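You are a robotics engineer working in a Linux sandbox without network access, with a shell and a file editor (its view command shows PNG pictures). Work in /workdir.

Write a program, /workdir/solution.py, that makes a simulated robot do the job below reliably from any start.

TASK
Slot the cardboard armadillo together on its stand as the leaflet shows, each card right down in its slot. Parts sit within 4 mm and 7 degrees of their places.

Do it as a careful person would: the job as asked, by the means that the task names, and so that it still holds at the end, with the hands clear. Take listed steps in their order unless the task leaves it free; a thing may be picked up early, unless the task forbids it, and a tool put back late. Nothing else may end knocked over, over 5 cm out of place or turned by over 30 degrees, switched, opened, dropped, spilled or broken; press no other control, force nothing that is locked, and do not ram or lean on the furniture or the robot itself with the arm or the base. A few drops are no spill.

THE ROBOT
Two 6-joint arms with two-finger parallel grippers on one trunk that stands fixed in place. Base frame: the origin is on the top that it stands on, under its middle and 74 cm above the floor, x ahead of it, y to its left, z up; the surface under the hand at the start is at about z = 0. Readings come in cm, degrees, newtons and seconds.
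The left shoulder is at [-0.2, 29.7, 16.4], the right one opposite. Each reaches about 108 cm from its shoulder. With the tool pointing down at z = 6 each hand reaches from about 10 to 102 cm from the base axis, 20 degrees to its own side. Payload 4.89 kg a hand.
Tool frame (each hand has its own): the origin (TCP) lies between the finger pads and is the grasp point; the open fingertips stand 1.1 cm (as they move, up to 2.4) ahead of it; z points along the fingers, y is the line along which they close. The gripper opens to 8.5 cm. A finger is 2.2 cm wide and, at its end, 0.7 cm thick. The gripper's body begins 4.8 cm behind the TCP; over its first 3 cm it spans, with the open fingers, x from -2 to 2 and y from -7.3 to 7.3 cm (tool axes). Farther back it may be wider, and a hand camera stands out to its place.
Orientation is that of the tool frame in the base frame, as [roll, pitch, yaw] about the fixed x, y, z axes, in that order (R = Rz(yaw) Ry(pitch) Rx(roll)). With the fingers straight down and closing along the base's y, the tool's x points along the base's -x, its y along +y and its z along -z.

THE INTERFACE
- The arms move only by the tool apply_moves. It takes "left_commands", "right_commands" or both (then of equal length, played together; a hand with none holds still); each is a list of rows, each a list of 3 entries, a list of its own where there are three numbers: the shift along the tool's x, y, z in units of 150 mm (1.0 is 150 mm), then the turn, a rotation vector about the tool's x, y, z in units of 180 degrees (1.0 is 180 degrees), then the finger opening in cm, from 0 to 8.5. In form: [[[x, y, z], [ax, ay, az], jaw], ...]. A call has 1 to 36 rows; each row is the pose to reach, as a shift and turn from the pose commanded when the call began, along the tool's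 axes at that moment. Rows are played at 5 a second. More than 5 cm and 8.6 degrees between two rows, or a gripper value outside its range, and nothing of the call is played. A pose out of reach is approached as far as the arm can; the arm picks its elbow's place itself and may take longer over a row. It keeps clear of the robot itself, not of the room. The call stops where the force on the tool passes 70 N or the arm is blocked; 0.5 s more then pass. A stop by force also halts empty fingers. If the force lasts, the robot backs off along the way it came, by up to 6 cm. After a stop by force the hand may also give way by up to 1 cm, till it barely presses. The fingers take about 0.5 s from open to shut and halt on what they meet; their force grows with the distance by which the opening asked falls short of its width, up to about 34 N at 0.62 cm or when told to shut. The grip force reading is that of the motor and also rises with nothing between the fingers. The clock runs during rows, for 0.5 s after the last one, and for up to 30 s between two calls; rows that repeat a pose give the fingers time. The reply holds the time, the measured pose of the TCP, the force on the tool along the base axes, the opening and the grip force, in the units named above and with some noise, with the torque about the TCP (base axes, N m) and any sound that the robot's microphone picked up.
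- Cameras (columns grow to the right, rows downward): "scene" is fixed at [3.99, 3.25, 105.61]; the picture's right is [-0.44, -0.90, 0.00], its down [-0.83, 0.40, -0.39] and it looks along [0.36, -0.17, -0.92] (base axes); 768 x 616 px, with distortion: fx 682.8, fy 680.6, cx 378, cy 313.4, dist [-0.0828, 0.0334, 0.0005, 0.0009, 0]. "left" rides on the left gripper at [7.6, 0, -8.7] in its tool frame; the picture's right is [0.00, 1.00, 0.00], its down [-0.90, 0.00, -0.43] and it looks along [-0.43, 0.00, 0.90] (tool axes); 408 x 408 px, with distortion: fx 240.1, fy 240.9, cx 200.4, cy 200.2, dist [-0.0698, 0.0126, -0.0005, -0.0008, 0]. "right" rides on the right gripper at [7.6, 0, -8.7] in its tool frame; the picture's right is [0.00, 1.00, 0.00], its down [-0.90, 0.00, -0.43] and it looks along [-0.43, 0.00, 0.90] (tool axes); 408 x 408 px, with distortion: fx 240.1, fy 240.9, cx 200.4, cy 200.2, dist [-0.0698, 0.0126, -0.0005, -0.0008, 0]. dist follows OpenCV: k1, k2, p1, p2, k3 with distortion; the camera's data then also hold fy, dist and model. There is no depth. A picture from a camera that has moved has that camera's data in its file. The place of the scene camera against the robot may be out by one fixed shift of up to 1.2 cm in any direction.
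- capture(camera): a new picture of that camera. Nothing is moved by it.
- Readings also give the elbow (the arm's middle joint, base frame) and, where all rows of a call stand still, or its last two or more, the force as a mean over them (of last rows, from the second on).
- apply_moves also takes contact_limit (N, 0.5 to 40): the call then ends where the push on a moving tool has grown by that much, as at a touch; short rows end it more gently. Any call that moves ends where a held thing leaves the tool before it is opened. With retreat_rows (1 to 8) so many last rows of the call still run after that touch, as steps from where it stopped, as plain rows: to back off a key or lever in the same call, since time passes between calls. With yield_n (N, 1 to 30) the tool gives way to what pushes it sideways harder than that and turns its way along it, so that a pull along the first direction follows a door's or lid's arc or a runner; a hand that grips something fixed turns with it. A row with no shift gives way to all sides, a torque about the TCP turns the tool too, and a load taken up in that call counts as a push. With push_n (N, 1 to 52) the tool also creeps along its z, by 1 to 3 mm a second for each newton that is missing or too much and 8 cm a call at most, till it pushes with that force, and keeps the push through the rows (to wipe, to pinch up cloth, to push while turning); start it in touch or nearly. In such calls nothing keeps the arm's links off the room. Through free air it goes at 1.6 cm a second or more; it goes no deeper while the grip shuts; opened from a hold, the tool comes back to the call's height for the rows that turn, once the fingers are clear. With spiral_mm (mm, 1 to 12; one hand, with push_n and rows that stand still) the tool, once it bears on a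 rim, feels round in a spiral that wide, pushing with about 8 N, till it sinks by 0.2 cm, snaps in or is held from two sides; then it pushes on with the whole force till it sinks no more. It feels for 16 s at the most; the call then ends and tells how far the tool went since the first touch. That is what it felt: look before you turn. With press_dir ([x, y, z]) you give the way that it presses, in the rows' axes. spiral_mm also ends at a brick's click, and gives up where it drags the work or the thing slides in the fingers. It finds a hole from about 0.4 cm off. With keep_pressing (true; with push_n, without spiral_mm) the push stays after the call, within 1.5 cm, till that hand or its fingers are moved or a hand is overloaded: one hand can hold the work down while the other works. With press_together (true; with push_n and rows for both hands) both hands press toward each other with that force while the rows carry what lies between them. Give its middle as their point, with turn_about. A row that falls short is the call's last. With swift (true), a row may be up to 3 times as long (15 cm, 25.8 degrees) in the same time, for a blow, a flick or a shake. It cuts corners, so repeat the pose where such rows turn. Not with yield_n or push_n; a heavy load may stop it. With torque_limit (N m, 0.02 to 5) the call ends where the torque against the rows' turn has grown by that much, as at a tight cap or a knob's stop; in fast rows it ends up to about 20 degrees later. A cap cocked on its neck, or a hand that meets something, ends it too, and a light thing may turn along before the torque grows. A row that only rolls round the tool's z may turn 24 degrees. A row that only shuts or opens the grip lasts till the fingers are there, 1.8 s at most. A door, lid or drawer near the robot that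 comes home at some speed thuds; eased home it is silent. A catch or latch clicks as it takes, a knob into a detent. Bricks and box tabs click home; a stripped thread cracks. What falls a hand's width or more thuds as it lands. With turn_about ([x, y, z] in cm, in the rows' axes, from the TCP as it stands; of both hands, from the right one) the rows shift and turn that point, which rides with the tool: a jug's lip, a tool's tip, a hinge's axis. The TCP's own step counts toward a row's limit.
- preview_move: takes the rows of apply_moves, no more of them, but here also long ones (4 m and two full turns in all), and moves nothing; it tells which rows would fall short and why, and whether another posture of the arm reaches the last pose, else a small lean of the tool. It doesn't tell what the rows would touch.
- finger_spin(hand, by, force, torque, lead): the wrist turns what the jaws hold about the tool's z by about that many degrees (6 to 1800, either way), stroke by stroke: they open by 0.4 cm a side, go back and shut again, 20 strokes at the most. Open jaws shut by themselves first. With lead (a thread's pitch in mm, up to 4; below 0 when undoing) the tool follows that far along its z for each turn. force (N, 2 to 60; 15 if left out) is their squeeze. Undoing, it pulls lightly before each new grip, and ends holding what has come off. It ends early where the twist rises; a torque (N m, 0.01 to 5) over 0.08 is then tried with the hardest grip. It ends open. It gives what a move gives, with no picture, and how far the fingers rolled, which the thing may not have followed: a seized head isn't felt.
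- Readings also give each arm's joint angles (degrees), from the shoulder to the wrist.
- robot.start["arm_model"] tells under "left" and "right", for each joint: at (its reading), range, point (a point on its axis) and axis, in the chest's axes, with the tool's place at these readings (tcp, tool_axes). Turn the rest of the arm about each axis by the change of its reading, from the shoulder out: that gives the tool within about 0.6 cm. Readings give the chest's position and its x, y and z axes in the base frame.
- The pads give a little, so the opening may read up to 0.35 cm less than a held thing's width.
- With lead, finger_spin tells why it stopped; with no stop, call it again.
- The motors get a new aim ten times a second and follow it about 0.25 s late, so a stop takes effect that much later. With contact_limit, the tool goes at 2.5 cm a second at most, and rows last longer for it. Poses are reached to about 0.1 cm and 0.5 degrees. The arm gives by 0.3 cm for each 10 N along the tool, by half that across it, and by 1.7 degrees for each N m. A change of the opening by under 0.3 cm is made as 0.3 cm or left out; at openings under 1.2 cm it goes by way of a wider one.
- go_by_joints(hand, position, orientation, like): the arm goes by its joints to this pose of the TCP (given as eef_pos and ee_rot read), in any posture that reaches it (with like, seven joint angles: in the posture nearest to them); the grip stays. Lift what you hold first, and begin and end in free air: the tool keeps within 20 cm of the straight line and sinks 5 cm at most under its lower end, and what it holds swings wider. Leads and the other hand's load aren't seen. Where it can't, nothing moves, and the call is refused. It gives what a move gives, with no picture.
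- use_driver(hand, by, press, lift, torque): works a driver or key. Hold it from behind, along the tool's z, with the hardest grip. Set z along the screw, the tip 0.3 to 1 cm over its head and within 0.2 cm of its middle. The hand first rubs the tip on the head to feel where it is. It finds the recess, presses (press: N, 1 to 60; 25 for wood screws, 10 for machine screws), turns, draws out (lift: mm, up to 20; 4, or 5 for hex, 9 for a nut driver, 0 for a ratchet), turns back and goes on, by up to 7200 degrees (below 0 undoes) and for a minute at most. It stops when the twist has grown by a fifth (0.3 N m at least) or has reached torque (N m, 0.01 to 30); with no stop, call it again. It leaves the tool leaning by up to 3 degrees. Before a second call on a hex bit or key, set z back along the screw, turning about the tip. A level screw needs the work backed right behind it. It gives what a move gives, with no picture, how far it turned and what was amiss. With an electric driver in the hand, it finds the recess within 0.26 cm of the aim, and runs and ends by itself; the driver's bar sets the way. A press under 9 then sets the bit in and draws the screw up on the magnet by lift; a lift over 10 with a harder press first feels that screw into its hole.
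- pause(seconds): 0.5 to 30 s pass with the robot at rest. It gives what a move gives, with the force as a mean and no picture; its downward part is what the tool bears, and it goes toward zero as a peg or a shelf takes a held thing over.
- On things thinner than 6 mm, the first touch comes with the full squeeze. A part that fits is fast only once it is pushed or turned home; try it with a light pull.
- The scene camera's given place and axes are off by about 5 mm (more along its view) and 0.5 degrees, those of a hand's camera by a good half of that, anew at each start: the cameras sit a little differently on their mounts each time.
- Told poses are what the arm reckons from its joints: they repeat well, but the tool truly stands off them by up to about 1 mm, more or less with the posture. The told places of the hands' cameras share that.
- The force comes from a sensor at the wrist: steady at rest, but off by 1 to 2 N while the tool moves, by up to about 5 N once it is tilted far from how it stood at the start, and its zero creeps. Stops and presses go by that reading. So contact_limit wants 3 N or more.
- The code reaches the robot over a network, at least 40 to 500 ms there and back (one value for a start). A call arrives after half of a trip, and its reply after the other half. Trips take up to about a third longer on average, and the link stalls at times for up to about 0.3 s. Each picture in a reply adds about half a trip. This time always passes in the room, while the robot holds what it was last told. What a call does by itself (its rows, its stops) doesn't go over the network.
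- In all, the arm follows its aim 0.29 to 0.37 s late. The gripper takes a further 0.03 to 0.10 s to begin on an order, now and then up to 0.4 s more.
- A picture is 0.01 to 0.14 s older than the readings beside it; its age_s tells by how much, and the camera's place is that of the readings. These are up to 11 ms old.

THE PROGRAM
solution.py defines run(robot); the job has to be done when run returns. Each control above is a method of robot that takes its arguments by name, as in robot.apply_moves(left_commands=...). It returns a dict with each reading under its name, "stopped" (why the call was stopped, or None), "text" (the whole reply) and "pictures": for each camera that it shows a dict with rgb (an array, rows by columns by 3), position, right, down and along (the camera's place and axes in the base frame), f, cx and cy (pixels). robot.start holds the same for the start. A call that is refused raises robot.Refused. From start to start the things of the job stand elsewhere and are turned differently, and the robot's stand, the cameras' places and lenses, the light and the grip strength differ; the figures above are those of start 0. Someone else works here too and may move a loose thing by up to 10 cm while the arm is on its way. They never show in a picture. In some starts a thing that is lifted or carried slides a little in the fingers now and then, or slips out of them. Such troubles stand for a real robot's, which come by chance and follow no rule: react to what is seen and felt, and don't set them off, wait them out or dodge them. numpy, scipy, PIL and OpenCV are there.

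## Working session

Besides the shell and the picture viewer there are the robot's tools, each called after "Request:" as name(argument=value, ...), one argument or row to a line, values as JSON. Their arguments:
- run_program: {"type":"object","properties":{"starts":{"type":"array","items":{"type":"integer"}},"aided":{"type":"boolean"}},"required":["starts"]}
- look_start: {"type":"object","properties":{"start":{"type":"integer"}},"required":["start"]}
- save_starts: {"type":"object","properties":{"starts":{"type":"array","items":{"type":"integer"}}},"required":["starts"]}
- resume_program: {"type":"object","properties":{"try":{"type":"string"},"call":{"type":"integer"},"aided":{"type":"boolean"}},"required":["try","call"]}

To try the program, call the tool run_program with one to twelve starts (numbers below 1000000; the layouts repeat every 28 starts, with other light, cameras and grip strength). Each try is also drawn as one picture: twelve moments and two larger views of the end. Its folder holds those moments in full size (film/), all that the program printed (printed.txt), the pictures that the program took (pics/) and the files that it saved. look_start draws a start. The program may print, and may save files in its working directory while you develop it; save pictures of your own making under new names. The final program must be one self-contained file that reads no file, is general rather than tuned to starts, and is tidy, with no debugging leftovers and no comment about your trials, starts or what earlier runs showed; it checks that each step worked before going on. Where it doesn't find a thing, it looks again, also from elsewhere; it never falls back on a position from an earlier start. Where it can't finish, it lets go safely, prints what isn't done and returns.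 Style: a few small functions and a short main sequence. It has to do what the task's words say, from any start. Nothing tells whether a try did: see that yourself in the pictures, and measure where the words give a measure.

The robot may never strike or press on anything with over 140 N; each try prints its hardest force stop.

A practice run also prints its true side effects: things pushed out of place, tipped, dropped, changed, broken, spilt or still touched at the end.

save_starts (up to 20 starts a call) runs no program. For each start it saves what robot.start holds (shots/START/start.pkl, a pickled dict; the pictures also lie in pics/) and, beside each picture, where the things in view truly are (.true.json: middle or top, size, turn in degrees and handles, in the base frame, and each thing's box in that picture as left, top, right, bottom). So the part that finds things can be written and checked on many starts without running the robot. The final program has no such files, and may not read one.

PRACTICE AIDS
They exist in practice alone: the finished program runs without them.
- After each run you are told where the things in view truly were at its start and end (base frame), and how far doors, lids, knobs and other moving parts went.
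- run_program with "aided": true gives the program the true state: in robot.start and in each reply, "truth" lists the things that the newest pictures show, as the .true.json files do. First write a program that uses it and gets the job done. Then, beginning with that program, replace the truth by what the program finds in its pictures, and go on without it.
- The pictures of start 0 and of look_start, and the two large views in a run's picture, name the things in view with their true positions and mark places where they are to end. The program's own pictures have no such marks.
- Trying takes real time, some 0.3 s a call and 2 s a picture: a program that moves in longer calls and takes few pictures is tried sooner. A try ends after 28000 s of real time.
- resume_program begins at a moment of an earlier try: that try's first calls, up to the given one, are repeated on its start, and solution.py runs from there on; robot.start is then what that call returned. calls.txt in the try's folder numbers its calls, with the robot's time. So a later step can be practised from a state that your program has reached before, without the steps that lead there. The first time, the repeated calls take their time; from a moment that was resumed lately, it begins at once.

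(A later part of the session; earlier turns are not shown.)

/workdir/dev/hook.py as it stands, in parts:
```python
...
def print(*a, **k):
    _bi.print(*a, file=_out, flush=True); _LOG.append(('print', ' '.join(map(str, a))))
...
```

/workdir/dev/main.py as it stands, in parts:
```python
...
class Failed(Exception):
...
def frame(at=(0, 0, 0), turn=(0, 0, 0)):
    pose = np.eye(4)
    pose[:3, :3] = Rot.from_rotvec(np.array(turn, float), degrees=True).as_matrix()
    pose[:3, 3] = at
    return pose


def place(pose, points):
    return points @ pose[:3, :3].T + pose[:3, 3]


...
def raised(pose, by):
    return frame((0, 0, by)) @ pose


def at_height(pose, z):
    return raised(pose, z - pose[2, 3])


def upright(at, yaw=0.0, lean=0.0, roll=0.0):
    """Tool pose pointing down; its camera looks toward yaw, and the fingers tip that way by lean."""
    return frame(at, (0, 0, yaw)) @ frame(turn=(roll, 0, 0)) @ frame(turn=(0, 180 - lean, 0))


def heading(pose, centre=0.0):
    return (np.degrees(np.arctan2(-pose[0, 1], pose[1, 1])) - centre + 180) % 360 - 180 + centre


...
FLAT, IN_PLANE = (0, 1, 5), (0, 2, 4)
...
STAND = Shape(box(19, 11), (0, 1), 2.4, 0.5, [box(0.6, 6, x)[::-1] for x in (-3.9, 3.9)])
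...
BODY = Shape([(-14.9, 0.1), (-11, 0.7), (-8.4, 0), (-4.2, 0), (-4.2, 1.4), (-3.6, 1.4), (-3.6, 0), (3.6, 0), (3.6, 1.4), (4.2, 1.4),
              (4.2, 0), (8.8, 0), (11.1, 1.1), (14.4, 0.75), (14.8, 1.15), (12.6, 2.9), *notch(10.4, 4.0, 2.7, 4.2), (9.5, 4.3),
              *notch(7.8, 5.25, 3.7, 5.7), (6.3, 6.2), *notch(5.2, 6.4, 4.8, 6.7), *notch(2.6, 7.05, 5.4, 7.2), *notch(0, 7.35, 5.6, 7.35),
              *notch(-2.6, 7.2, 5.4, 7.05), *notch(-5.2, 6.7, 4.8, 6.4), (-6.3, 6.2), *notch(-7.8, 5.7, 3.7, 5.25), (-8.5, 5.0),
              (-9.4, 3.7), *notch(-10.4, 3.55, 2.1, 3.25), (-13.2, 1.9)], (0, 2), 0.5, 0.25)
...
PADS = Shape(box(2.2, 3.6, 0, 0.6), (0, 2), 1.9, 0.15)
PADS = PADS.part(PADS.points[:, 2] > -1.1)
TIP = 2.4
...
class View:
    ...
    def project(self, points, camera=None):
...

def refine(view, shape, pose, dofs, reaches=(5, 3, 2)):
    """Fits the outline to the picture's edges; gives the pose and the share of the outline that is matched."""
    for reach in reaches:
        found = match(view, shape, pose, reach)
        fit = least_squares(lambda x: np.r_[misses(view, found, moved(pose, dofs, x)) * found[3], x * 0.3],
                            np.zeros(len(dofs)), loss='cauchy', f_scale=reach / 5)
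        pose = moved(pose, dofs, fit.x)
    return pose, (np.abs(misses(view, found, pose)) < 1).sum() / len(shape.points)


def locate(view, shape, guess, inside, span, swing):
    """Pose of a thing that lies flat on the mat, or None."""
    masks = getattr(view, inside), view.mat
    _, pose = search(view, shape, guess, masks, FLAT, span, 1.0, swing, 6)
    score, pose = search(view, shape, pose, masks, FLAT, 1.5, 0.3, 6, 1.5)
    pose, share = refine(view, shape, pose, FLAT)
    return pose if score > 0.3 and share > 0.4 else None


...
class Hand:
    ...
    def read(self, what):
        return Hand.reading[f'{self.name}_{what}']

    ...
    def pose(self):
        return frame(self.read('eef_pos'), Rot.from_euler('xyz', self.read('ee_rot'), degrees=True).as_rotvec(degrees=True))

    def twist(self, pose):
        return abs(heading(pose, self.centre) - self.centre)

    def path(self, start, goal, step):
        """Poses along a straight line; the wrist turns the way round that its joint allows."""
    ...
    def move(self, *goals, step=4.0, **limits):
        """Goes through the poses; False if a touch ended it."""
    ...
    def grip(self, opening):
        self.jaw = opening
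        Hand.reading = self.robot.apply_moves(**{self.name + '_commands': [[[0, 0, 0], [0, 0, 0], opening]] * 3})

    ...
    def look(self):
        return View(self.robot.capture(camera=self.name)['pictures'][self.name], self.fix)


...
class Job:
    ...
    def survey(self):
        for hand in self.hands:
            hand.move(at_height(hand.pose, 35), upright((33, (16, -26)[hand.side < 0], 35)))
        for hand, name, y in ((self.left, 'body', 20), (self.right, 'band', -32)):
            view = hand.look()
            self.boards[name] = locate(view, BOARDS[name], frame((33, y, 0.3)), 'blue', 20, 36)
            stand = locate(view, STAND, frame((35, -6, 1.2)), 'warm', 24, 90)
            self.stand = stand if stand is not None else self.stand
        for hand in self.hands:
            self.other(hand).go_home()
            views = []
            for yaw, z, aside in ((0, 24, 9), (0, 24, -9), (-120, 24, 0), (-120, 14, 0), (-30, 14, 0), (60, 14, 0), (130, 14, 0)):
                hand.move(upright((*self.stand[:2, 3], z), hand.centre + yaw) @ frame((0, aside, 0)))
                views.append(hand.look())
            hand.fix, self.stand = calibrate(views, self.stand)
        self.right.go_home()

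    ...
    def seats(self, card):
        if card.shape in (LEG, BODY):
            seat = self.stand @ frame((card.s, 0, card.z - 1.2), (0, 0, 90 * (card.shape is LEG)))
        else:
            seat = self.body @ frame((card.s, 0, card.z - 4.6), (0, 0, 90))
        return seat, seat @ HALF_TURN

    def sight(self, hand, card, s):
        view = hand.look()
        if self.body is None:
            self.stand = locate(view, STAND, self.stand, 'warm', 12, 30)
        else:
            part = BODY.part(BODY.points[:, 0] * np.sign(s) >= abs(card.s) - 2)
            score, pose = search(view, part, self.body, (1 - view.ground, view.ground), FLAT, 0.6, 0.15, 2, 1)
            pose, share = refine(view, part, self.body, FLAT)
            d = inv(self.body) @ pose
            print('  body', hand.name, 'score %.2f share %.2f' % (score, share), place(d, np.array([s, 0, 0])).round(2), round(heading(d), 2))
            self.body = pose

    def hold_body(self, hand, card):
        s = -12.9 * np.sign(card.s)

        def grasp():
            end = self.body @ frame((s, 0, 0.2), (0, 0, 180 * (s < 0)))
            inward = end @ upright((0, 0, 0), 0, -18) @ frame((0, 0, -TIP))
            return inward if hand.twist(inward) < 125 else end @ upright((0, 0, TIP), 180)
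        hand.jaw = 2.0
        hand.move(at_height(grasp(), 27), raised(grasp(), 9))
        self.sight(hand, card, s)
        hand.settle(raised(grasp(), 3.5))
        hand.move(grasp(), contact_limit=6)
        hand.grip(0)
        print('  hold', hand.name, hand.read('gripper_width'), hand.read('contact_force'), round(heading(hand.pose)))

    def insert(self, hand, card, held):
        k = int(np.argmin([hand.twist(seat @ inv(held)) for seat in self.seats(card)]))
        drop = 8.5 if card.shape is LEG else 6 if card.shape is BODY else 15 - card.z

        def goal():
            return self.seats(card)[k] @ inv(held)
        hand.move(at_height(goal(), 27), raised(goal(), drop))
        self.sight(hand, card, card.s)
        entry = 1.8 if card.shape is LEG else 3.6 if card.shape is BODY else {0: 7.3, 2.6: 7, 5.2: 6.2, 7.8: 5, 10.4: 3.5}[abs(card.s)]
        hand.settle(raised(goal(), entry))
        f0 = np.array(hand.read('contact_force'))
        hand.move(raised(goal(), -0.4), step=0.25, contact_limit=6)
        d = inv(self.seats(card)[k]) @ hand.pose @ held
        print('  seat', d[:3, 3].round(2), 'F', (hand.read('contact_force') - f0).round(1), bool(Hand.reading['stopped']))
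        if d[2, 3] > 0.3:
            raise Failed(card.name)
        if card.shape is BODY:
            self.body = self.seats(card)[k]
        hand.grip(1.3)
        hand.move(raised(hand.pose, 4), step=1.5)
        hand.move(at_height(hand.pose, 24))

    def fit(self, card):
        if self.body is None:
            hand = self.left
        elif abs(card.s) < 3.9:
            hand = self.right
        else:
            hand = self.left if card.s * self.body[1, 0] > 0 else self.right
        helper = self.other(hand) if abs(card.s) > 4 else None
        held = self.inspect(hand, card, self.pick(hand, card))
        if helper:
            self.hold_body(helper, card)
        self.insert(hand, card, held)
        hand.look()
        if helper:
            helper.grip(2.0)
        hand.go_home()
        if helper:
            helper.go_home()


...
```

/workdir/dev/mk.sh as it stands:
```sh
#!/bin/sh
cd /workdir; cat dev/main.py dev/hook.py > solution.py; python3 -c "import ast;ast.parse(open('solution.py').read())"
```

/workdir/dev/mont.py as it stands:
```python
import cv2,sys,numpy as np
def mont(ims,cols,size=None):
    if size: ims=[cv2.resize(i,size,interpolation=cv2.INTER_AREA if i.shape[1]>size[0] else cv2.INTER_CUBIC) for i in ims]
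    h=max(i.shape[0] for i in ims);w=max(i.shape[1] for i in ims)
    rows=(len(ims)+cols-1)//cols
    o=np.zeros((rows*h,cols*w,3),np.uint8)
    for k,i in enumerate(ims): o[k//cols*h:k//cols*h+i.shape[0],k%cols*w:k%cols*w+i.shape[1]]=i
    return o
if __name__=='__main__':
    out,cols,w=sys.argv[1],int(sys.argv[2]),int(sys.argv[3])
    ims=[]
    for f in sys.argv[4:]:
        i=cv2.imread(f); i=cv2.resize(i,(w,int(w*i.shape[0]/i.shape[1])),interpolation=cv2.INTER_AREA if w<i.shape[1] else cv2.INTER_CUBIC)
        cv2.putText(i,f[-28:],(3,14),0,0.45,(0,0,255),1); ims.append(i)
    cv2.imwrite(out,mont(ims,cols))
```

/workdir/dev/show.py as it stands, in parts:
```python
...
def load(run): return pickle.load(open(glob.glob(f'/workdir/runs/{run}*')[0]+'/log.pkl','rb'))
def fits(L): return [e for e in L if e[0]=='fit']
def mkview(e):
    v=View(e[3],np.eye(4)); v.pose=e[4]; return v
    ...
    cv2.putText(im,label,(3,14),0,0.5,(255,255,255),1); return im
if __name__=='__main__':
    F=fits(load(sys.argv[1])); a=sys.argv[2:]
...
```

Request:
run_program(
  starts=[2],
  aided=true,
)

```text
start 2: the program ran to its end; ended at 428 s after 240 calls; force stops 0; side effects: ar band1 is still touched; ar body is still touched; picture: runs/014_start2/film.png
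truly, at the start (base frame, cm): slotted stand middle [35.4, -4.9, 1.2], turned -53.0 degrees; leg card middle [43.9, 17.7, 4.0], turned -94.0 degrees; leg card middle [43.6, 12.2, 4.0], turned -94.0 degrees; small gold band middle [44.2, -28.0, 3.7], turned -91.0 degrees; small silver band middle [30.1, -32.6, 4.4], turned -91.0 degrees; large gold band middle [44.0, -37.6, 4.8], turned -91.0 degrees; large silver band middle [30.0, -37.4, 5.0], turned -91.0 degrees; large gold band middle [29.9, -42.2, 4.8], turned -91.0 degrees; small silver band middle [30.2, -27.8, 4.4], turned -91.0 degrees; small gold band middle [44.1, -32.8, 3.7], turned -91.0 degrees; ear card middle [32.0, 18.5, 3.9], turned -94.0 degrees; black tail ring middle [31.6, 13.0, 2.9], turned -94.0 degrees; long body card middle [38.3, 24.1, 4.3], turned 176.0 degrees; armadillo leaflet middle [66.0, -7.0, 13.3], turned -90.0 degrees; band board middle [37.0, -35.1, 1.0], turned -91.0 degrees; body board middle [38.0, 18.1, 1.0], turned -94.0 degrees
truly, at the end (base frame, cm): slotted stand middle [35.4, -4.9, 1.2], turned -53.0 degrees; leg card middle [33.1, -1.9, 4.4], turned -53.0 degrees; leg card middle [37.7, -8.1, 4.4], turned -54.0 degrees; small gold band middle [44.2, -28.0, 3.7], turned -91.0 degrees; small silver band middle [39.3, -11.0, 14.4], turned -52.0 degrees; large gold band middle [36.9, -7.1, 9.3], turned -54.0 degrees; large silver band middle [35.4, -5.0, 9.3], turned -54.0 degrees; large gold band middle [33.8, -2.9, 9.4], turned -53.0 degrees; small silver band middle [32.3, -0.9, 9.2], turned -54.0 degrees; small gold band middle [44.1, -32.8, 3.7], turned -91.0 degrees; ear card middle [32.0, 18.5, 3.9], turned -94.0 degrees; black tail ring middle [31.6,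 13.0, 2.9], turned -94.0 degrees; long body card middle [35.3, -4.9, 8.3], turned 126.0 degrees; body board middle [38.0, 18.1, 1.0], turned -94.0 degrees; armadillo leaflet middle [66.0, -7.0, 13.3], turned -90.0 degrees; band board middle [37.0, -35.1, 1.0], turned -91.0 degrees
```

```bash
cd /workdir && cat runs/014_start2/out.txt
```

```text
cal [-0.13 -0.32  0.37  0.01 -0.04  0.11  0.01  0.19 -0.34 -0.16] 0.19
cal [-0.02  0.03 -0.26 -0.05 -0.1   0.26 -0.03  0.01  0.01 -0.24] 0.18
first leg card left lean 0 w 0.53
  held pads 0.92 [0.1  0.01] score 0.78 share 0.83 [0.16 0.04] 0.0
  seat [ 0.02 -0.05  0.05] F [-0.6 -0.3  0.3] True
second leg card left lean 0 w 0.53
  held pads 0.89 [0.07 0.04] score 0.75 share 0.83 [0.18 0.08] 0.0
  seat [-0.05  0.01  0.08] F [-0.2  0.3  0.6] True
body card left lean 0 w 0.53
  held pads 0.89 [0.11 0.03] score 0.35 share 0.83 [0.1  0.09] 0.2
  seat [ 0.07 -0.05  0.1 ] F [ 0.  -0.3  1.4] True
large silver band right lean 0 w 0.53
  held pads 0.75 [0.   0.05] score 0.56 share 0.94 [-0.    0.11] -0.2
  body right score 0.14 share 0.86 [ 0.01 -0.01  0.  ] 0.23
  seat [0.04 0.04 0.08] F [-0.2 -0.2  1.6] True
first large gold band right lean 0 w 0.53
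  held pads 0.82 [0.04 0.04] score 0.53 share 0.92 [0.22 0.09] -0.2
  body right score 0.14 share 0.93 [ 2.65 -0.02  0.  ] -0.01
  seat [ 0.06 -0.02  0.05] F [0.8 0.7 1.2] True
second large gold band right lean 0 w 0.53
  held pads 0.80 [0.05 0.02] score 0.59 share 0.92 [0.09 0.08] -0.0
  body right score 0.19 share 0.77 [-2.61  0.01  0.  ] -0.12
  seat [0.06 0.03 0.08] F [0.4 0.6 1.4] True
first small silver band left lean 0 w 0.53
  held pads 0.93 [0.03 0.02] score 0.74 share 0.96 [0.   0.04] -0.3
  body right score 0.06 share 0.93 [12.82  0.    0.  ] 0.06
  hold right 0.53 [1.1, -0.5, 0.5] -54
  body left score 0.20 share 0.83 [-5.14  0.07  0.  ] -0.42
  seat [-0.01 -0.07  0.04] F [-0.5 -0.2  1.1] True
second small silver band right lean 0 w 0.53
  held pads 0.75 [0.01 0.07] score 0.73 share 0.93 [0.03 0.1 ] -0.1
  body left score 0.04 share 0.74 [-10.86  -0.04   0.  ] -0.12
  hold left 0.53 [0.4, 0.5, 0.7] -54
  body right score 0.12 share 0.51 [ 5.   -0.27  0.  ] 2.77
  seat [-0.02 -0.06  5.29] F [ 0.9 -0.3  1.3] True
not done: second small silver band
```

```bash
cd /workdir && python3 dev/show.py 014 list | tr ' ' '\n' | tail -38 | tr '\n' ' '; python3 dev/show.py 014 20 24 28 32 33 40 44 45 46 49 50 51 full
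```

```text
14:cali/172=0.98 15:cali/172=0.96 16:cali/172=1.00 17:cali/172=0.99 18:loca/98=0.56 19:insp/61=0.92 20:insp/126=0.83 21:loca/172=0.81 22:loca/98=0.53 23:insp/61=0.89 24:insp/126=0.83 25:loca/172=0.83 26:loca/98=0.65 27:insp/61=0.89 28:insp/390=0.83 29:loca/172=0.72 30:loca/96=0.68 31:insp/61=0.75 32:insp/169=0.94 33:sigh/390=0.86 34:loca/96=0.54 35:insp/61=0.82 36:insp/155=0.92 37:sigh/182=0.93 38:loca/96=0.78 39:insp/61=0.80 40:insp/155=0.92 41:sigh/185=0.77 42:loca/96=0.75 43:insp/61=0.93 44:insp/137=0.96 45:sigh/148=0.93 46:sigh/151=0.83 47:loca/96=0.62 48:insp/61=0.75 49:insp/137=0.93 50:sigh/151=0.74 51:sigh/148=0.51 
```

View /workdir/view/a.png

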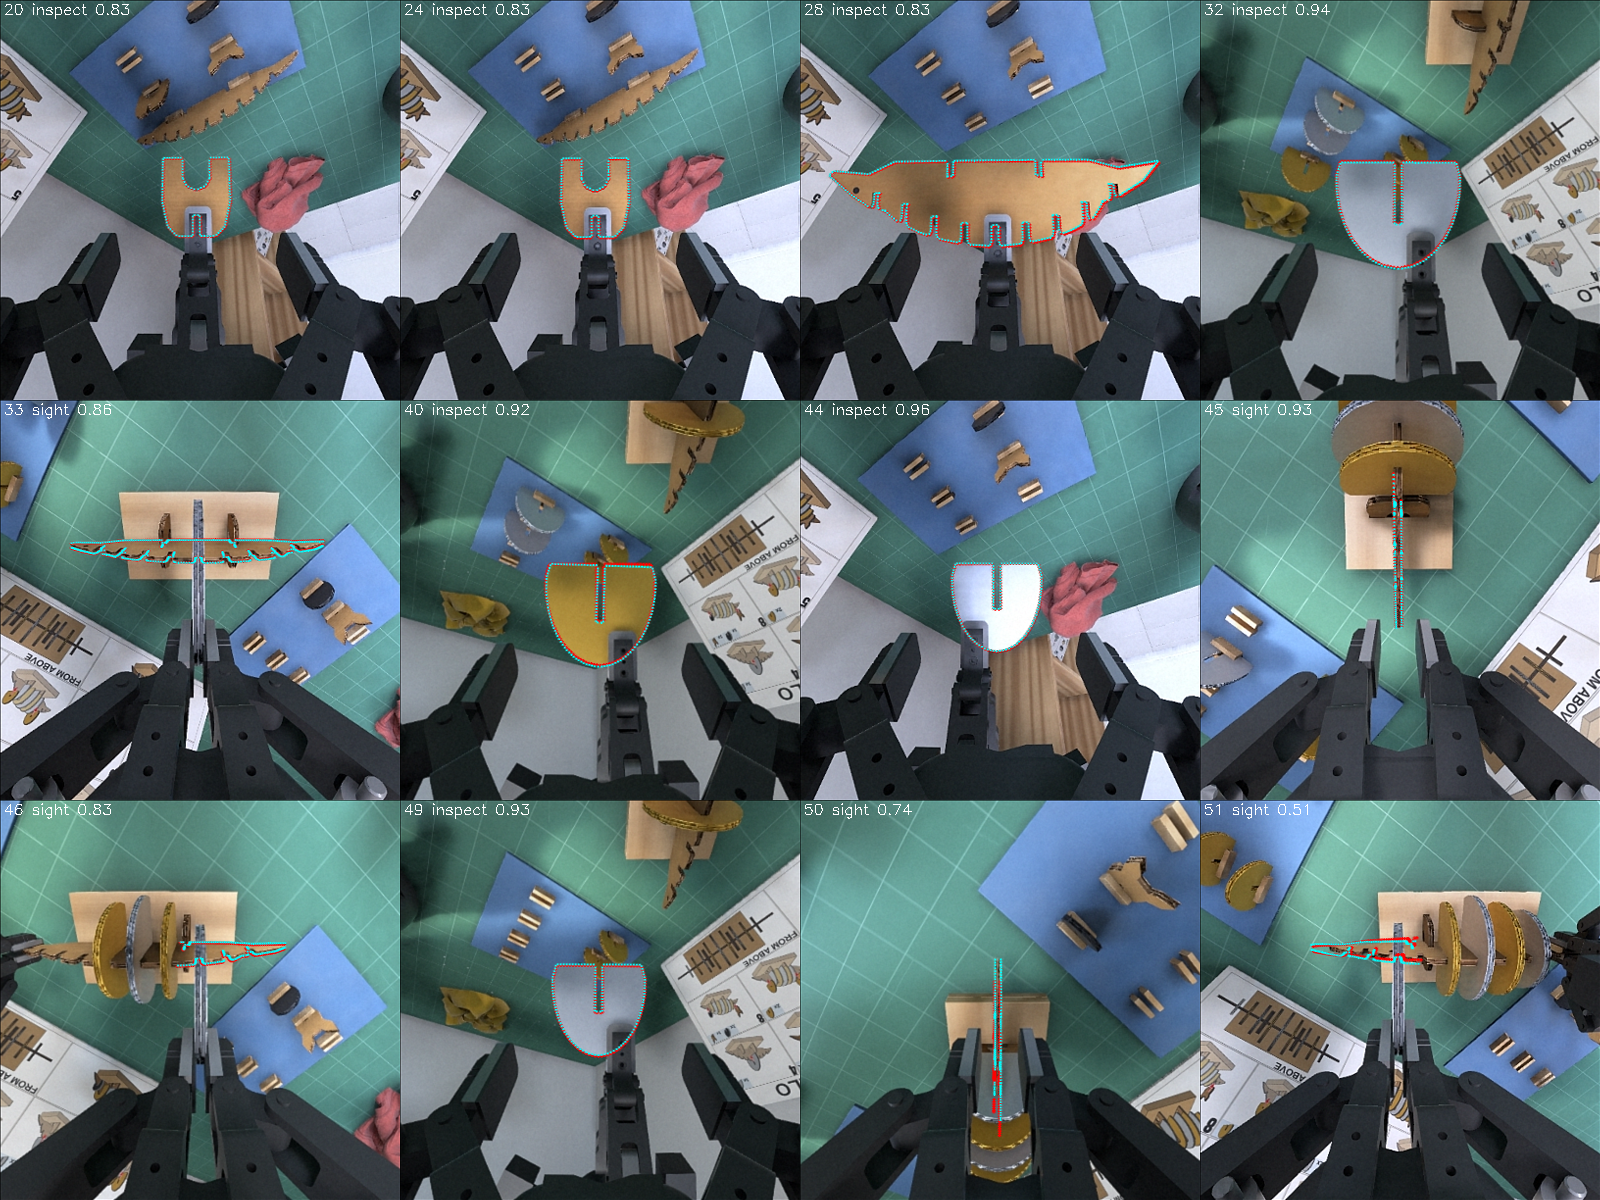

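```bash
cd /workdir && python3 - <<'E'
s=open('dev/main.py').read()
a=s.index("    def sight(self"); b=s.index("    def hold_body")
s=s[:a]+'''    def sight(self, hand, card):
        view = hand.look()
        stand = locate(view, STAND, self.stand, 'warm', 12, 30, 0.2)
        if stand is None:
            raise Failed('stand not seen')
        d = inv(self.stand) @ stand
        print('  stand', d[:2, 3].round(2), round(heading(d), 2))
        if self.body is not None:
            part = BODY.part(BODY.points[:, 0] * np.sign(card.s) >= abs(card.s) - 2)
            guess = stand @ self.mount
            self.body, share = refine(view, part, guess, FLAT, (3, 2), 1.0)
            d = inv(guess) @ self.body
            print('  body', hand.name, 'share %.2f' % share, (place(d, np.array([card.s, 0, 0])) - (card.s, 0, 0))[:2].round(2), round(heading(d), 2))
        self.stand = stand

'''+s[b:]
a=s.index("    def hold_body"); b=s.index("    def insert")
s=s[:a]+'''    def hold_body(self, hand, card):
        s = -12.9 * np.sign(card.s)
        end = self.stand @ self.mount @ frame((s, 0, 0.2), (0, 0, 180 * (s < 0)))
        grasp = end @ upright((0, 0, 0), 0, -18) @ frame((0, 0, -TIP))
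        if hand.twist(grasp) > 125:
            grasp = end @ upright((0, 0, TIP), 180)
        hand.jaw = 2.0
        hand.move(at_height(grasp, 25), raised(grasp, 3.5))
        hand.move(grasp, contact_limit=6)
        hand.grip(0)
        print('  hold', hand.name, hand.read('gripper_width'), hand.read('contact_force'), round(heading(hand.pose)))

'''+s[b:]
s=s.replace("def insert(self, hand, card, held):","def insert(self, hand, helper, card, held):")
s=s.replace('''        self.sight(hand, card, card.s)
''','''        self.sight(hand, card)
        if helper:
            self.hold_body(helper, card)
            self.sight(hand, card)
''')
s=s.replace('''        if helper:
            self.hold_body(helper, card)
        self.insert(hand, card, held)''','''        self.insert(hand, helper, card, held)''')
s=s.replace('''            self.body = self.seats(card)[k]
''','''            self.body = self.seats(card)[k]
            self.mount = inv(self.stand) @ self.body
''')
s=s.replace("def refine(view, shape, pose, dofs, reaches=(5, 3, 2)):","def refine(view, shape, pose, dofs, reaches=(5, 3, 2), stiff=0.3):").replace("x * 0.3],","x * stiff],")
s=s.replace("def locate(view, shape, guess, inside, span, swing):","def locate(view, shape, guess, inside, span, swing, need=0.3):").replace("score > 0.3 and share > 0.4","score > need and share > need")
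s=s.replace("        hand.look()\n        if helper:","        if helper:")
open('dev/main.py','w').write(s)
E
dev/mk.sh
cat > dev/slides.py <<'E'
"""in-hand pose of carried cards from the truth; things that jump"""
import sys; sys.path.insert(0,'/workdir/dev')
from show import *
def tool(r,h): return frame(r[h+'_eef_pos'],Rot.from_euler('xyz',r[h+'_ee_rot'],degrees=True).as_rotvec(degrees=True))
for d in sorted(glob.glob(f'/workdir/runs/{sys.argv[1]}*')):
    L=pickle.load(open(d+'/log.pkl','rb')); ref={}; n=0; last={}; out=[]
    for e in L:
        if e[0]!='call': continue
        n+=1; r=e[3]
        if e[1]!='apply_moves' or 'truth' not in r: continue
        for t in r['truth']:
            if t['name'] in('slotted stand','band board','body board','armadillo leaflet') :
                c=np.array(t['centre'][:2]+[t['yaw']/5]); 
                if t['name'] in last and norm(c-last[t['name']])>0.5: out.append('%d %s MOVED %s %s'%(n,t['name'],c-last[t['name']],e[4][:3]))
                last[t['name']]=c
        for h in('left','right'):
            if r[h+'_grasp_force']<10 or r[h+'_gripper_width']>0.9: ref.pop(h,None); continue
            T=tool(r,h); C=[(place(inv(T),np.array(t['centre'])),t) for t in r['truth'] if 'centre' in t and min(t['size'])==0.5]
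            C=[c for c in C if abs(c[0][1])<0.4 and abs(c[0][0])<5 and -1<c[0][2]<9]
            if r[h+'_gripper_width']<0.3 and h in ref: out.append('%d %s LOST %s'%(n,ref.pop(h)[1],e[4][:3])); continue
            if not C: continue
            p,t=C[0]
            if h in ref and ref[h][1]==t['name'] and norm(p-ref[h][0])>0.22: out.append('%d %s SLID %s t=%.0f %s'%(n,t['name'],p-ref[h][0],r['time'],e[4][:3]))
            ref[h]=p,t['name']
    print(d[14:],*out,sep='\n   ')
E
python3 dev/slides.py 014
```

```text
Traceback (most recent call last):
  File "/workdir/dev/slides.py", line 18, in <module>
    T=tool(r,h); C=[(place(inv(T),np.array(t['centre'])),t) for t in r['truth'] if 'centre' in t and min(t['size'])==0.5]
                                                                                                         ~^^^^^^^^
KeyError: 'size'
```

Request:
run_program(
  starts=[2,7,16,9],
  aided=true,
)

```text
start 2: the program ran to its end; ended at 538 s after 283 calls; force stops 0; side effects: ar band6 is still touched; ar body is still touched; picture: runs/015_start2/film.png
truly, at the start (base frame, cm): slotted stand middle [35.4, -4.9, 1.2], turned -53.0 degrees; leg card middle [43.9, 17.7, 4.0], turned -94.0 degrees; leg card middle [43.6, 12.2, 4.0], turned -94.0 degrees; small gold band middle [44.2, -28.0, 3.7], turned -91.0 degrees; small silver band middle [30.1, -32.6, 4.4], turned -91.0 degrees; large gold band middle [44.0, -37.6, 4.8], turned -91.0 degrees; large silver band middle [30.0, -37.4, 5.0], turned -91.0 degrees; large gold band middle [29.9, -42.2, 4.8], turned -91.0 degrees; small silver band middle [30.2, -27.8, 4.4], turned -91.0 degrees; small gold band middle [44.1, -32.8, 3.7], turned -91.0 degrees; ear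 card middle [32.0, 18.5, 3.9], turned -94.0 degrees; black tail ring middle [31.6, 13.0, 2.9], turned -94.0 degrees; long body card middle [38.3, 24.1, 4.3], turned 176.0 degrees; armadillo leaflet middle [66.0, -7.0, 13.3], turned -90.0 degrees; band board middle [37.0, -35.1, 1.0], turned -91.0 degrees; body board middle [38.0, 18.1, 1.0], turned -94.0 degrees
truly, at the end (base frame, cm): slotted stand middle [35.4, -4.9, 1.2], turned -53.0 degrees; leg card middle [33.1, -1.8, 4.4], turned -54.0 degrees; leg card middle [37.8, -8.1, 4.4], turned -53.0 degrees; small gold band middle [30.8, 1.3, 8.7], turned -53.0 degrees; small silver band middle [38.6, -9.1, 9.1], turned -53.0 degrees; large gold band middle [37.0, -7.1, 9.3], turned -54.0 degrees; large silver band middle [35.5, -5.0, 9.3], turned -53.0 degrees; large gold band middle [33.9, -2.9, 9.4], turned -53.0 degrees; small silver band middle [32.4, -0.8, 9.2], turned -51.0 degrees; small gold band middle [40.3, -11.4, 10.3], turned -53.0 degrees; ear card middle [32.0, 18.5, 3.9], turned -94.0 degrees; black tail ring middle [31.6, 13.0, 2.9], turned -94.0 degrees; long body card middle [35.4, -4.9, 8.3], turned 127.0 degrees; body board middle [38.0, 18.1, 1.0], turned -94.0 degrees; armadillo leaflet middle [66.0, -7.0, 13.3], turned -90.0 degrees; band board middle [37.0, -35.0, 1.0], turned -91.0 degrees

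start 7: the program ran to its end; ended at 99 s after 54 calls; force stops 0; side effects: ar legs1 is still touched; picture: runs/015_start7/film.png
truly, at the start (base frame, cm): slotted stand middle [35.9, 2.1, 1.2], turned -174.0 degrees; leg card middle [38.7, 23.4, 4.0], turned -92.0 degrees; leg card middle [38.5, 17.9, 4.0], turned -92.0 degrees; small gold band middle [40.5, -24.3, 3.7], turned -95.0 degrees; small silver band middle [26.1, -27.8, 4.4], turned -95.0 degrees; large gold band middle [39.7, -33.9, 4.8], turned -95.0 degrees; large silver band middle [25.7, -32.6, 5.0], turned -95.0 degrees; large gold band middle [25.3, -37.4, 4.8], turned -95.0 degrees; small silver band middle [26.6, -23.1, 4.4], turned -95.0 degrees; small gold band middle [40.1, -29.1, 3.7], turned -95.0 degrees; ear card middle [26.7, 23.8, 3.9], turned -92.0 degrees; black tail ring middle [26.6, 18.3, 2.9], turned -92.0 degrees; long body card middle [32.8, 29.6, 4.3], turned 178.0 degrees; armadillo leaflet middle [60.2, 2.3, 13.3], turned -91.0 degrees; band board middle [32.9, -30.9, 1.0], turned -95.0 degrees; body board middle [32.7, 23.6, 1.0], turned -92.0 degrees
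truly, at the end (base frame, cm): slotted stand middle [35.9, 2.1, 1.2], turned -174.0 degrees; leg card middle [38.7, 23.4, 4.0], turned -92.0 degrees; leg card middle [39.9, 2.3, 5.7], turned -174.0 degrees; small gold band middle [40.5, -24.3, 3.7], turned -95.0 degrees; small silver band middle [26.1, -27.8, 4.4], turned -95.0 degrees; large gold band middle [39.7, -33.9, 4.8], turned -95.0 degrees; large silver band middle [25.7, -32.6, 5.0], turned -95.0 degrees; large gold band middle [25.3, -37.4, 4.8], turned -95.0 degrees; small silver band middle [26.6, -23.1, 4.4], turned -95.0 degrees; small gold band middle [40.1, -29.1, 3.7], turned -95.0 degrees; ear card middle [26.7, 23.8, 3.9], turned -92.0 degrees; black tail ring middle [26.6, 18.3, 2.9], turned -92.0 degrees; long body card middle [32.8, 29.6, 4.3], turned 178.0 degrees; armadillo leaflet middle [60.2, 2.3, 13.3], turned -91.0 degrees; body board middle [32.7, 23.6, 1.0], turned -92.0 degrees; band board middle [32.9, -30.9, 1.0], turned -95.0 degrees

start 16: the program ran to its end; ended at 97 s after 54 calls; force stops 0; side effects: ar legs1 is still touched; picture: runs/015_start16/film.png
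truly, at the start (base frame, cm): slotted stand middle [29.5, 0.8, 1.2], turned -163.0 degrees; leg card middle [34.0, 20.0, 4.0], turned -90.0 degrees; leg card middle [34.0, 14.5, 4.0], turned -90.0 degrees; small gold band middle [34.7, -27.9, 3.7], turned -88.0 degrees; small silver band middle [20.9, -33.2, 4.4], turned -88.0 degrees; large gold band middle [35.0, -37.5, 4.8], turned -88.0 degrees; large silver band middle [21.0, -38.0, 5.0], turned -88.0 degrees; large gold band middle [21.2, -42.8, 4.8], turned -88.0 degrees; small silver band middle [20.7, -28.4, 4.4], turned -88.0 degrees; small gold band middle [34.9, -32.7, 3.7], turned -88.0 degrees; ear card middle [22.0, 20.0, 3.9], turned -90.0 degrees; black tail ring middle [22.0, 14.5, 2.9], turned -90.0 degrees; long body card middle [27.9, 26.0, 4.3], turned 180.0 degrees; armadillo leaflet middle [55.1, -7.8, 13.3], turned -91.0 degrees; band board middle [27.9, -35.3, 1.0], turned -88.0 degrees
truly, at the end (base frame, cm): slotted stand middle [29.5, 0.8, 1.2], turned -163.0 degrees; leg card middle [34.0, 20.0, 4.0], turned -90.0 degrees; leg card middle [33.3, 1.7, 5.7], turned -163.0 degrees; small gold band middle [34.7, -27.9, 3.7], turned -88.0 degrees; small silver band middle [20.9, -33.2, 4.4], turned -88.0 degrees; large gold band middle [35.0, -37.5, 4.8], turned -88.0 degrees; large silver band middle [21.0, -38.0, 5.0], turned -88.0 degrees; large gold band middle [21.2, -42.8, 4.8], turned -88.0 degrees; small silver band middle [20.7, -28.4, 4.4], turned -88.0 degrees; small gold band middle [34.9, -32.7, 3.7], turned -88.0 degrees; ear card middle [22.0, 20.0, 3.9], turned -90.0 degrees; black tail ring middle [22.0, 14.5, 2.9], turned -90.0 degrees; long body card middle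 [27.9, 26.0, 4.3], turned -180.0 degrees; body board middle [28.0, 20.0, 1.0], turned -90.0 degrees; armadillo leaflet middle [55.1, -7.8, 13.3], turned -91.0 degrees; band board middle [27.9, -35.3, 1.0], turned -88.0 degrees

start 9: the program ran to its end; ended at 511 s after 251 calls; force stops 0; side effects: ar band0 is still touched; ar body is still touched; picture: runs/015_start9/film.png
truly, at the start (base frame, cm): slotted stand middle [43.1, 2.6, 1.2], turned 100.0 degrees; leg card middle [43.6, 29.1, 4.0], turned -93.0 degrees; leg card middle [43.3, 23.7, 4.0], turned -93.0 degrees; small gold band middle [45.0, -17.8, 3.7], turned -90.0 degrees; small silver band middle [31.0, -22.6, 4.4], turned -90.0 degrees; large gold band middle [45.0, -27.4, 4.8], turned -90.0 degrees; large silver band middle [31.0, -27.4, 5.0], turned -90.0 degrees; large gold band middle [31.0, -32.2, 4.8], turned -90.0 degrees; small silver band middle [31.0, -17.8, 4.4], turned -90.0 degrees; small gold band middle [45.0, -22.6, 3.7], turned -90.0 degrees; ear card middle [31.6, 29.8, 3.9], turned -93.0 degrees; black tail ring middle [31.3, 24.3, 2.9], turned -93.0 degrees; long body card middle [37.8, 35.5, 4.3], turned 177.0 degrees; armadillo leaflet middle [66.0, 3.0, 13.3], turned -90.0 degrees; band board middle [38.0, -25.0, 1.0], turned -90.0 degrees; body board middle [37.6, 29.5, 1.0], turned -93.0 degrees
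truly, at the end (base frame, cm): slotted stand middle [43.1, 2.7, 1.2], turned 100.0 degrees; leg card middle [42.4, 6.5, 4.4], turned -80.0 degrees; small gold band middle [41.7, 10.6, 10.3], turned -81.0 degrees; small silver band middle [43.9, -2.5, 9.2], turned -81.0 degrees; large gold band middle [43.4, 0.1, 9.3], turned -80.0 degrees; large silver band middle [43.0, 2.6, 9.3], turned -81.0 degrees; large gold band middle [42.6, 5.2, 9.3], turned -80.0 degrees; small silver band middle [42.2, 7.8, 9.1], turned -81.0 degrees; small gold band middle [45.0, -22.5, 3.7], turned -90.0 degrees; ear card middle [31.6, 29.7, 3.9], turned -93.0 degrees; black tail ring middle [31.3, 24.3, 2.9], turned -93.0 degrees; long body card middle [43.0, 2.8, 8.3], turned 99.0 degrees; band board middle [38.0, -24.9, 1.0], turned -90.0 degrees; body board middle [37.6, 29.4, 1.0], turned -93.0 degrees; armadillo leaflet middle [66.0, 3.0, 13.3], turned -90.0 degrees
```

```bash
cd /workdir; for d in runs/015_*; do echo == $d; grep -v "^  held\|^  stand\|^cal" $d/out.txt | tr '\n' '|' | sed 's/|\([a-z]\)/\n\1/g' | cut -c1-330; echo; done; python3 dev/slides.py 015
```

```text
== runs/015_start16
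first leg card left lean 0 w 0.53|  seat [0.01 0.01 1.43] F [0.5 0.7 0.2] True
not done: first leg card|

== runs/015_start2
first leg card left lean 0 w 0.53|  seat [ 0.01 -0.04  0.08] F [-0.4 -0.3  0.5] True
second leg card left lean 0 w 0.53|  seat [ 0.01 -0.01  0.09] F [-0.3  0.4  0.3] True
body card left lean 0 w 0.53|  seat [0.03 0.03 0.07] F [0.1 0.  2.1] True
large silver band right lean 0 w 0.53|  body right share 0.88 [0.04 0.01] -0.16|  seat [ 0.03 -0.06  0.07] F [-0.1  0.2  1.6] True
first large gold band right lean 0 w 0.53|  body right share 0.87 [0.04 0.02] -0.34|  seat [-0.03 -0.02  0.05] F [ 0.2 -0.1  1.1] True
second large gold band right lean 0 w 0.53|  body right share 0.84 [ 0.02 -0.01] -0.16|  seat [0.03 0.04 0.05] F [-0.2  0.3  1.1] True
first small silver band left lean 0 w 0.53|  body left share 0.75 [ 0.08 -0.03] -0.17|  hold right 0.53 [1.2, -0.9, 0.5] -54|  body left share 0.76 [ 0.1  -0.01] -0.59|  seat [ 0.02 -0.01  0.04] F [0.1 0.4 1.4] True
second small silver band right lean 0 w 0.53|  body right share 0.79 [ 0.11 -0.06] -0.33|  hold left 0.53 [-0.3, 0.7, 0.9] -54|  body right share 0.78 [ 0.13 -0.05] -0.16|  seat [0.03 0.02 0.07] F [0.5 0.3 1.8] True
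first small gold band left lean 0 w 0.53|  body left share 0.89 [ 0.05 -0.03] -0.42|  hold right 0.53 [0.3, -1.1, 1.0] -54|  body left share 0.86 [0.02 0.12] -0.01|  seat [-0.06 -0.04  0.03] F [ 0.  -0.3  1.2] True
second small gold band right lean 0 w 0.53|  body right share 0.79 [0.13 0.06] 0.14|  hold left 0.53 [0.2, 0.9, 1.0] -53|  body right share 0.82 [0.19 0.06] 0.35|  seat [ 0.03 -0.09  1.67] F [ 0.  -0.2  1.8] True
not done: second small gold band|

== runs/015_start7
first leg card left lean 0 w 0.51|  seat [0.03 0.1  1.36] F [0.1 0.2 0.4] True
not done: first leg card|

== runs/015_start9
first leg card left lean 0 w 0.51|  seat [ 0.01 -0.    0.07] F [ 0.4 -0.6  0.7] True
second leg card left lean 0 w 0.51|  seat [-0.06 -0.02  0.09] F [-0.1 -0.1  1.1] True
body card left lean 0 w 0.51|  seat [-0.1   0.02  0.09] F [-0.3 -0.2  1.9] True
large silver band right lean 0 w 0.51|  body right share 0.80 [ 0.   -0.01] -0.01|  seat [-0.01  0.03 -0.03] F [-0.2 -0.3  1.5] True
first large gold band right lean 0 w 0.51|  body right share 0.71 [-0.03 -0.04] 0.31|  seat [ 0.05  0.01 -0.04] F [0.3 0.2 1.2] True
second large gold band right lean 0 w 0.51|  body right share 0.79 [ 0.06 -0.01] 0.07|  seat [-0.    0.08 -0.03] F [0.2 0.2 1.3] True
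first small silver band left lean 0 w 0.51|  body left share 0.81 [ 0.09 -0.04] -0.49|  hold right 0.51 [0.6, -0.4, -0.3] -80|  body left share 0.83 [ 0.03 -0.05] -0.21|  seat [-0.06  0.01  0.04] F [-0.6 -0.2  2. ] True
second small silver band right lean 0 w 0.51|  body right share 0.72 [-0.01  0.01] -0.05|  hold left 0.51 [-0.2, -0.5, 0.4] -81|  body right share 0.76 [-0.    0.08] -0.29|  seat [ 0.03  0.04 -0.04] F [-1.1 -0.5  1.5] True
first small gold band left lean 0 w 0.51|  body left share 0.91 [-0.12  0.1 ] -0.24|  hold right 0.51 [0.9, -0.3, 0.0] -80|  body left share 0.86 [-0.15 -0.03] -0.44|  seat [ 0.04 -0.02  1.66] F [ 0.  -0.2  0.7] True
not done: first small gold band|

015_start16Traceback (most recent call last):
  File "/workdir/dev/slides.py", line 18, in <module>
    T=tool(r,h); C=[(place(inv(T),np.array(t['centre'])),t) for t in r['truth'] if 'centre' in t and min(t['size'])==0.5]
                                                                                                         ~^^^^^^^^
KeyError: 'size'
```

```bash
cd /workdir && sed -i "s/if 'centre' in t and min/if 'size' in t and min/" dev/slides.py && python3 dev/slides.py 015; cat > dev/avg.py <<'E'
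"""average the inspection pictures of one card in its own frame"""
import sys; sys.path.insert(0,'/workdir/dev')
from show import *
import main
def gather(pats,n):
    out=[]
    for pat in pats:
        for d in sorted(glob.glob(f'/workdir/runs/{pat}*')):
            out+=[e for e in fits(pickle.load(open(d+'/log.pkl','rb'))) if e[2]=='inspect' and len(e[5][0])!=len(PADS.points) and abs(np.ptp(e[5][0][:,0])-n)<0.25]
    return out
def average(E,sh,ur,vr,ppc,dofs=IN_PLANE):
    us=np.arange(*ur,1/ppc); vs=np.arange(vr[1],vr[0],-1/ppc); acc=0
    for e in E:
        v=mkview(e); p=refine(v,sh,e[7][0],dofs,(2,2))[0]; eye=place(inv(p),v.pose[:3,3])
        P=np.zeros((len(vs),len(us),3)); P[...,0]=us[None]; P[...,2]=vs[:,None]; P[...,1]=0.25*np.sign(eye[1])
        acc=acc+cv2.remap(v.pic['rgb'][...,::-1].astype(np.float32),v.project(place(p,P)).astype(np.float32),None,cv2.INTER_CUBIC)
    im=np.clip(acc/len(E),0,255).astype(np.uint8)
    for q in sh.points: cv2.circle(im,(int((q[0]-ur[0])*ppc*8),int((vr[1]-q[2])*ppc*8)),10,(0,0,255),-1,cv2.LINE_AA,3)
    for a in range(int(np.ceil(ur[0])),int(ur[1])+1):
        x=int((a-ur[0])*ppc); im[:,x]=im[:,x]*0.8+50; cv2.putText(im,str(a),(x+2,12),0,0.4,(0,255,255),1)
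    for a in range(int(np.ceil(vr[0])),int(vr[1])+1):
        y=int((vr[1]-a)*ppc); im[y]=im[y]*0.8+50; cv2.putText(im,str(a),(2,y-2),0,0.4,(0,255,255),1)
    return im
if __name__=='__main__':
    E=gather(sys.argv[1:],29.6); print(len(E))
    cv2.imwrite('/workdir/view/a.png',np.vstack([average(E,BODY,(-15.5,0.5),(-0.5,7.9),90),average(E,BODY,(-0.5,15.5),(-0.5,7.9),90)]))
E
python3 dev/avg.py 014 015
```

```text
015_start16
015_start2
015_start7
015_start9
3
```

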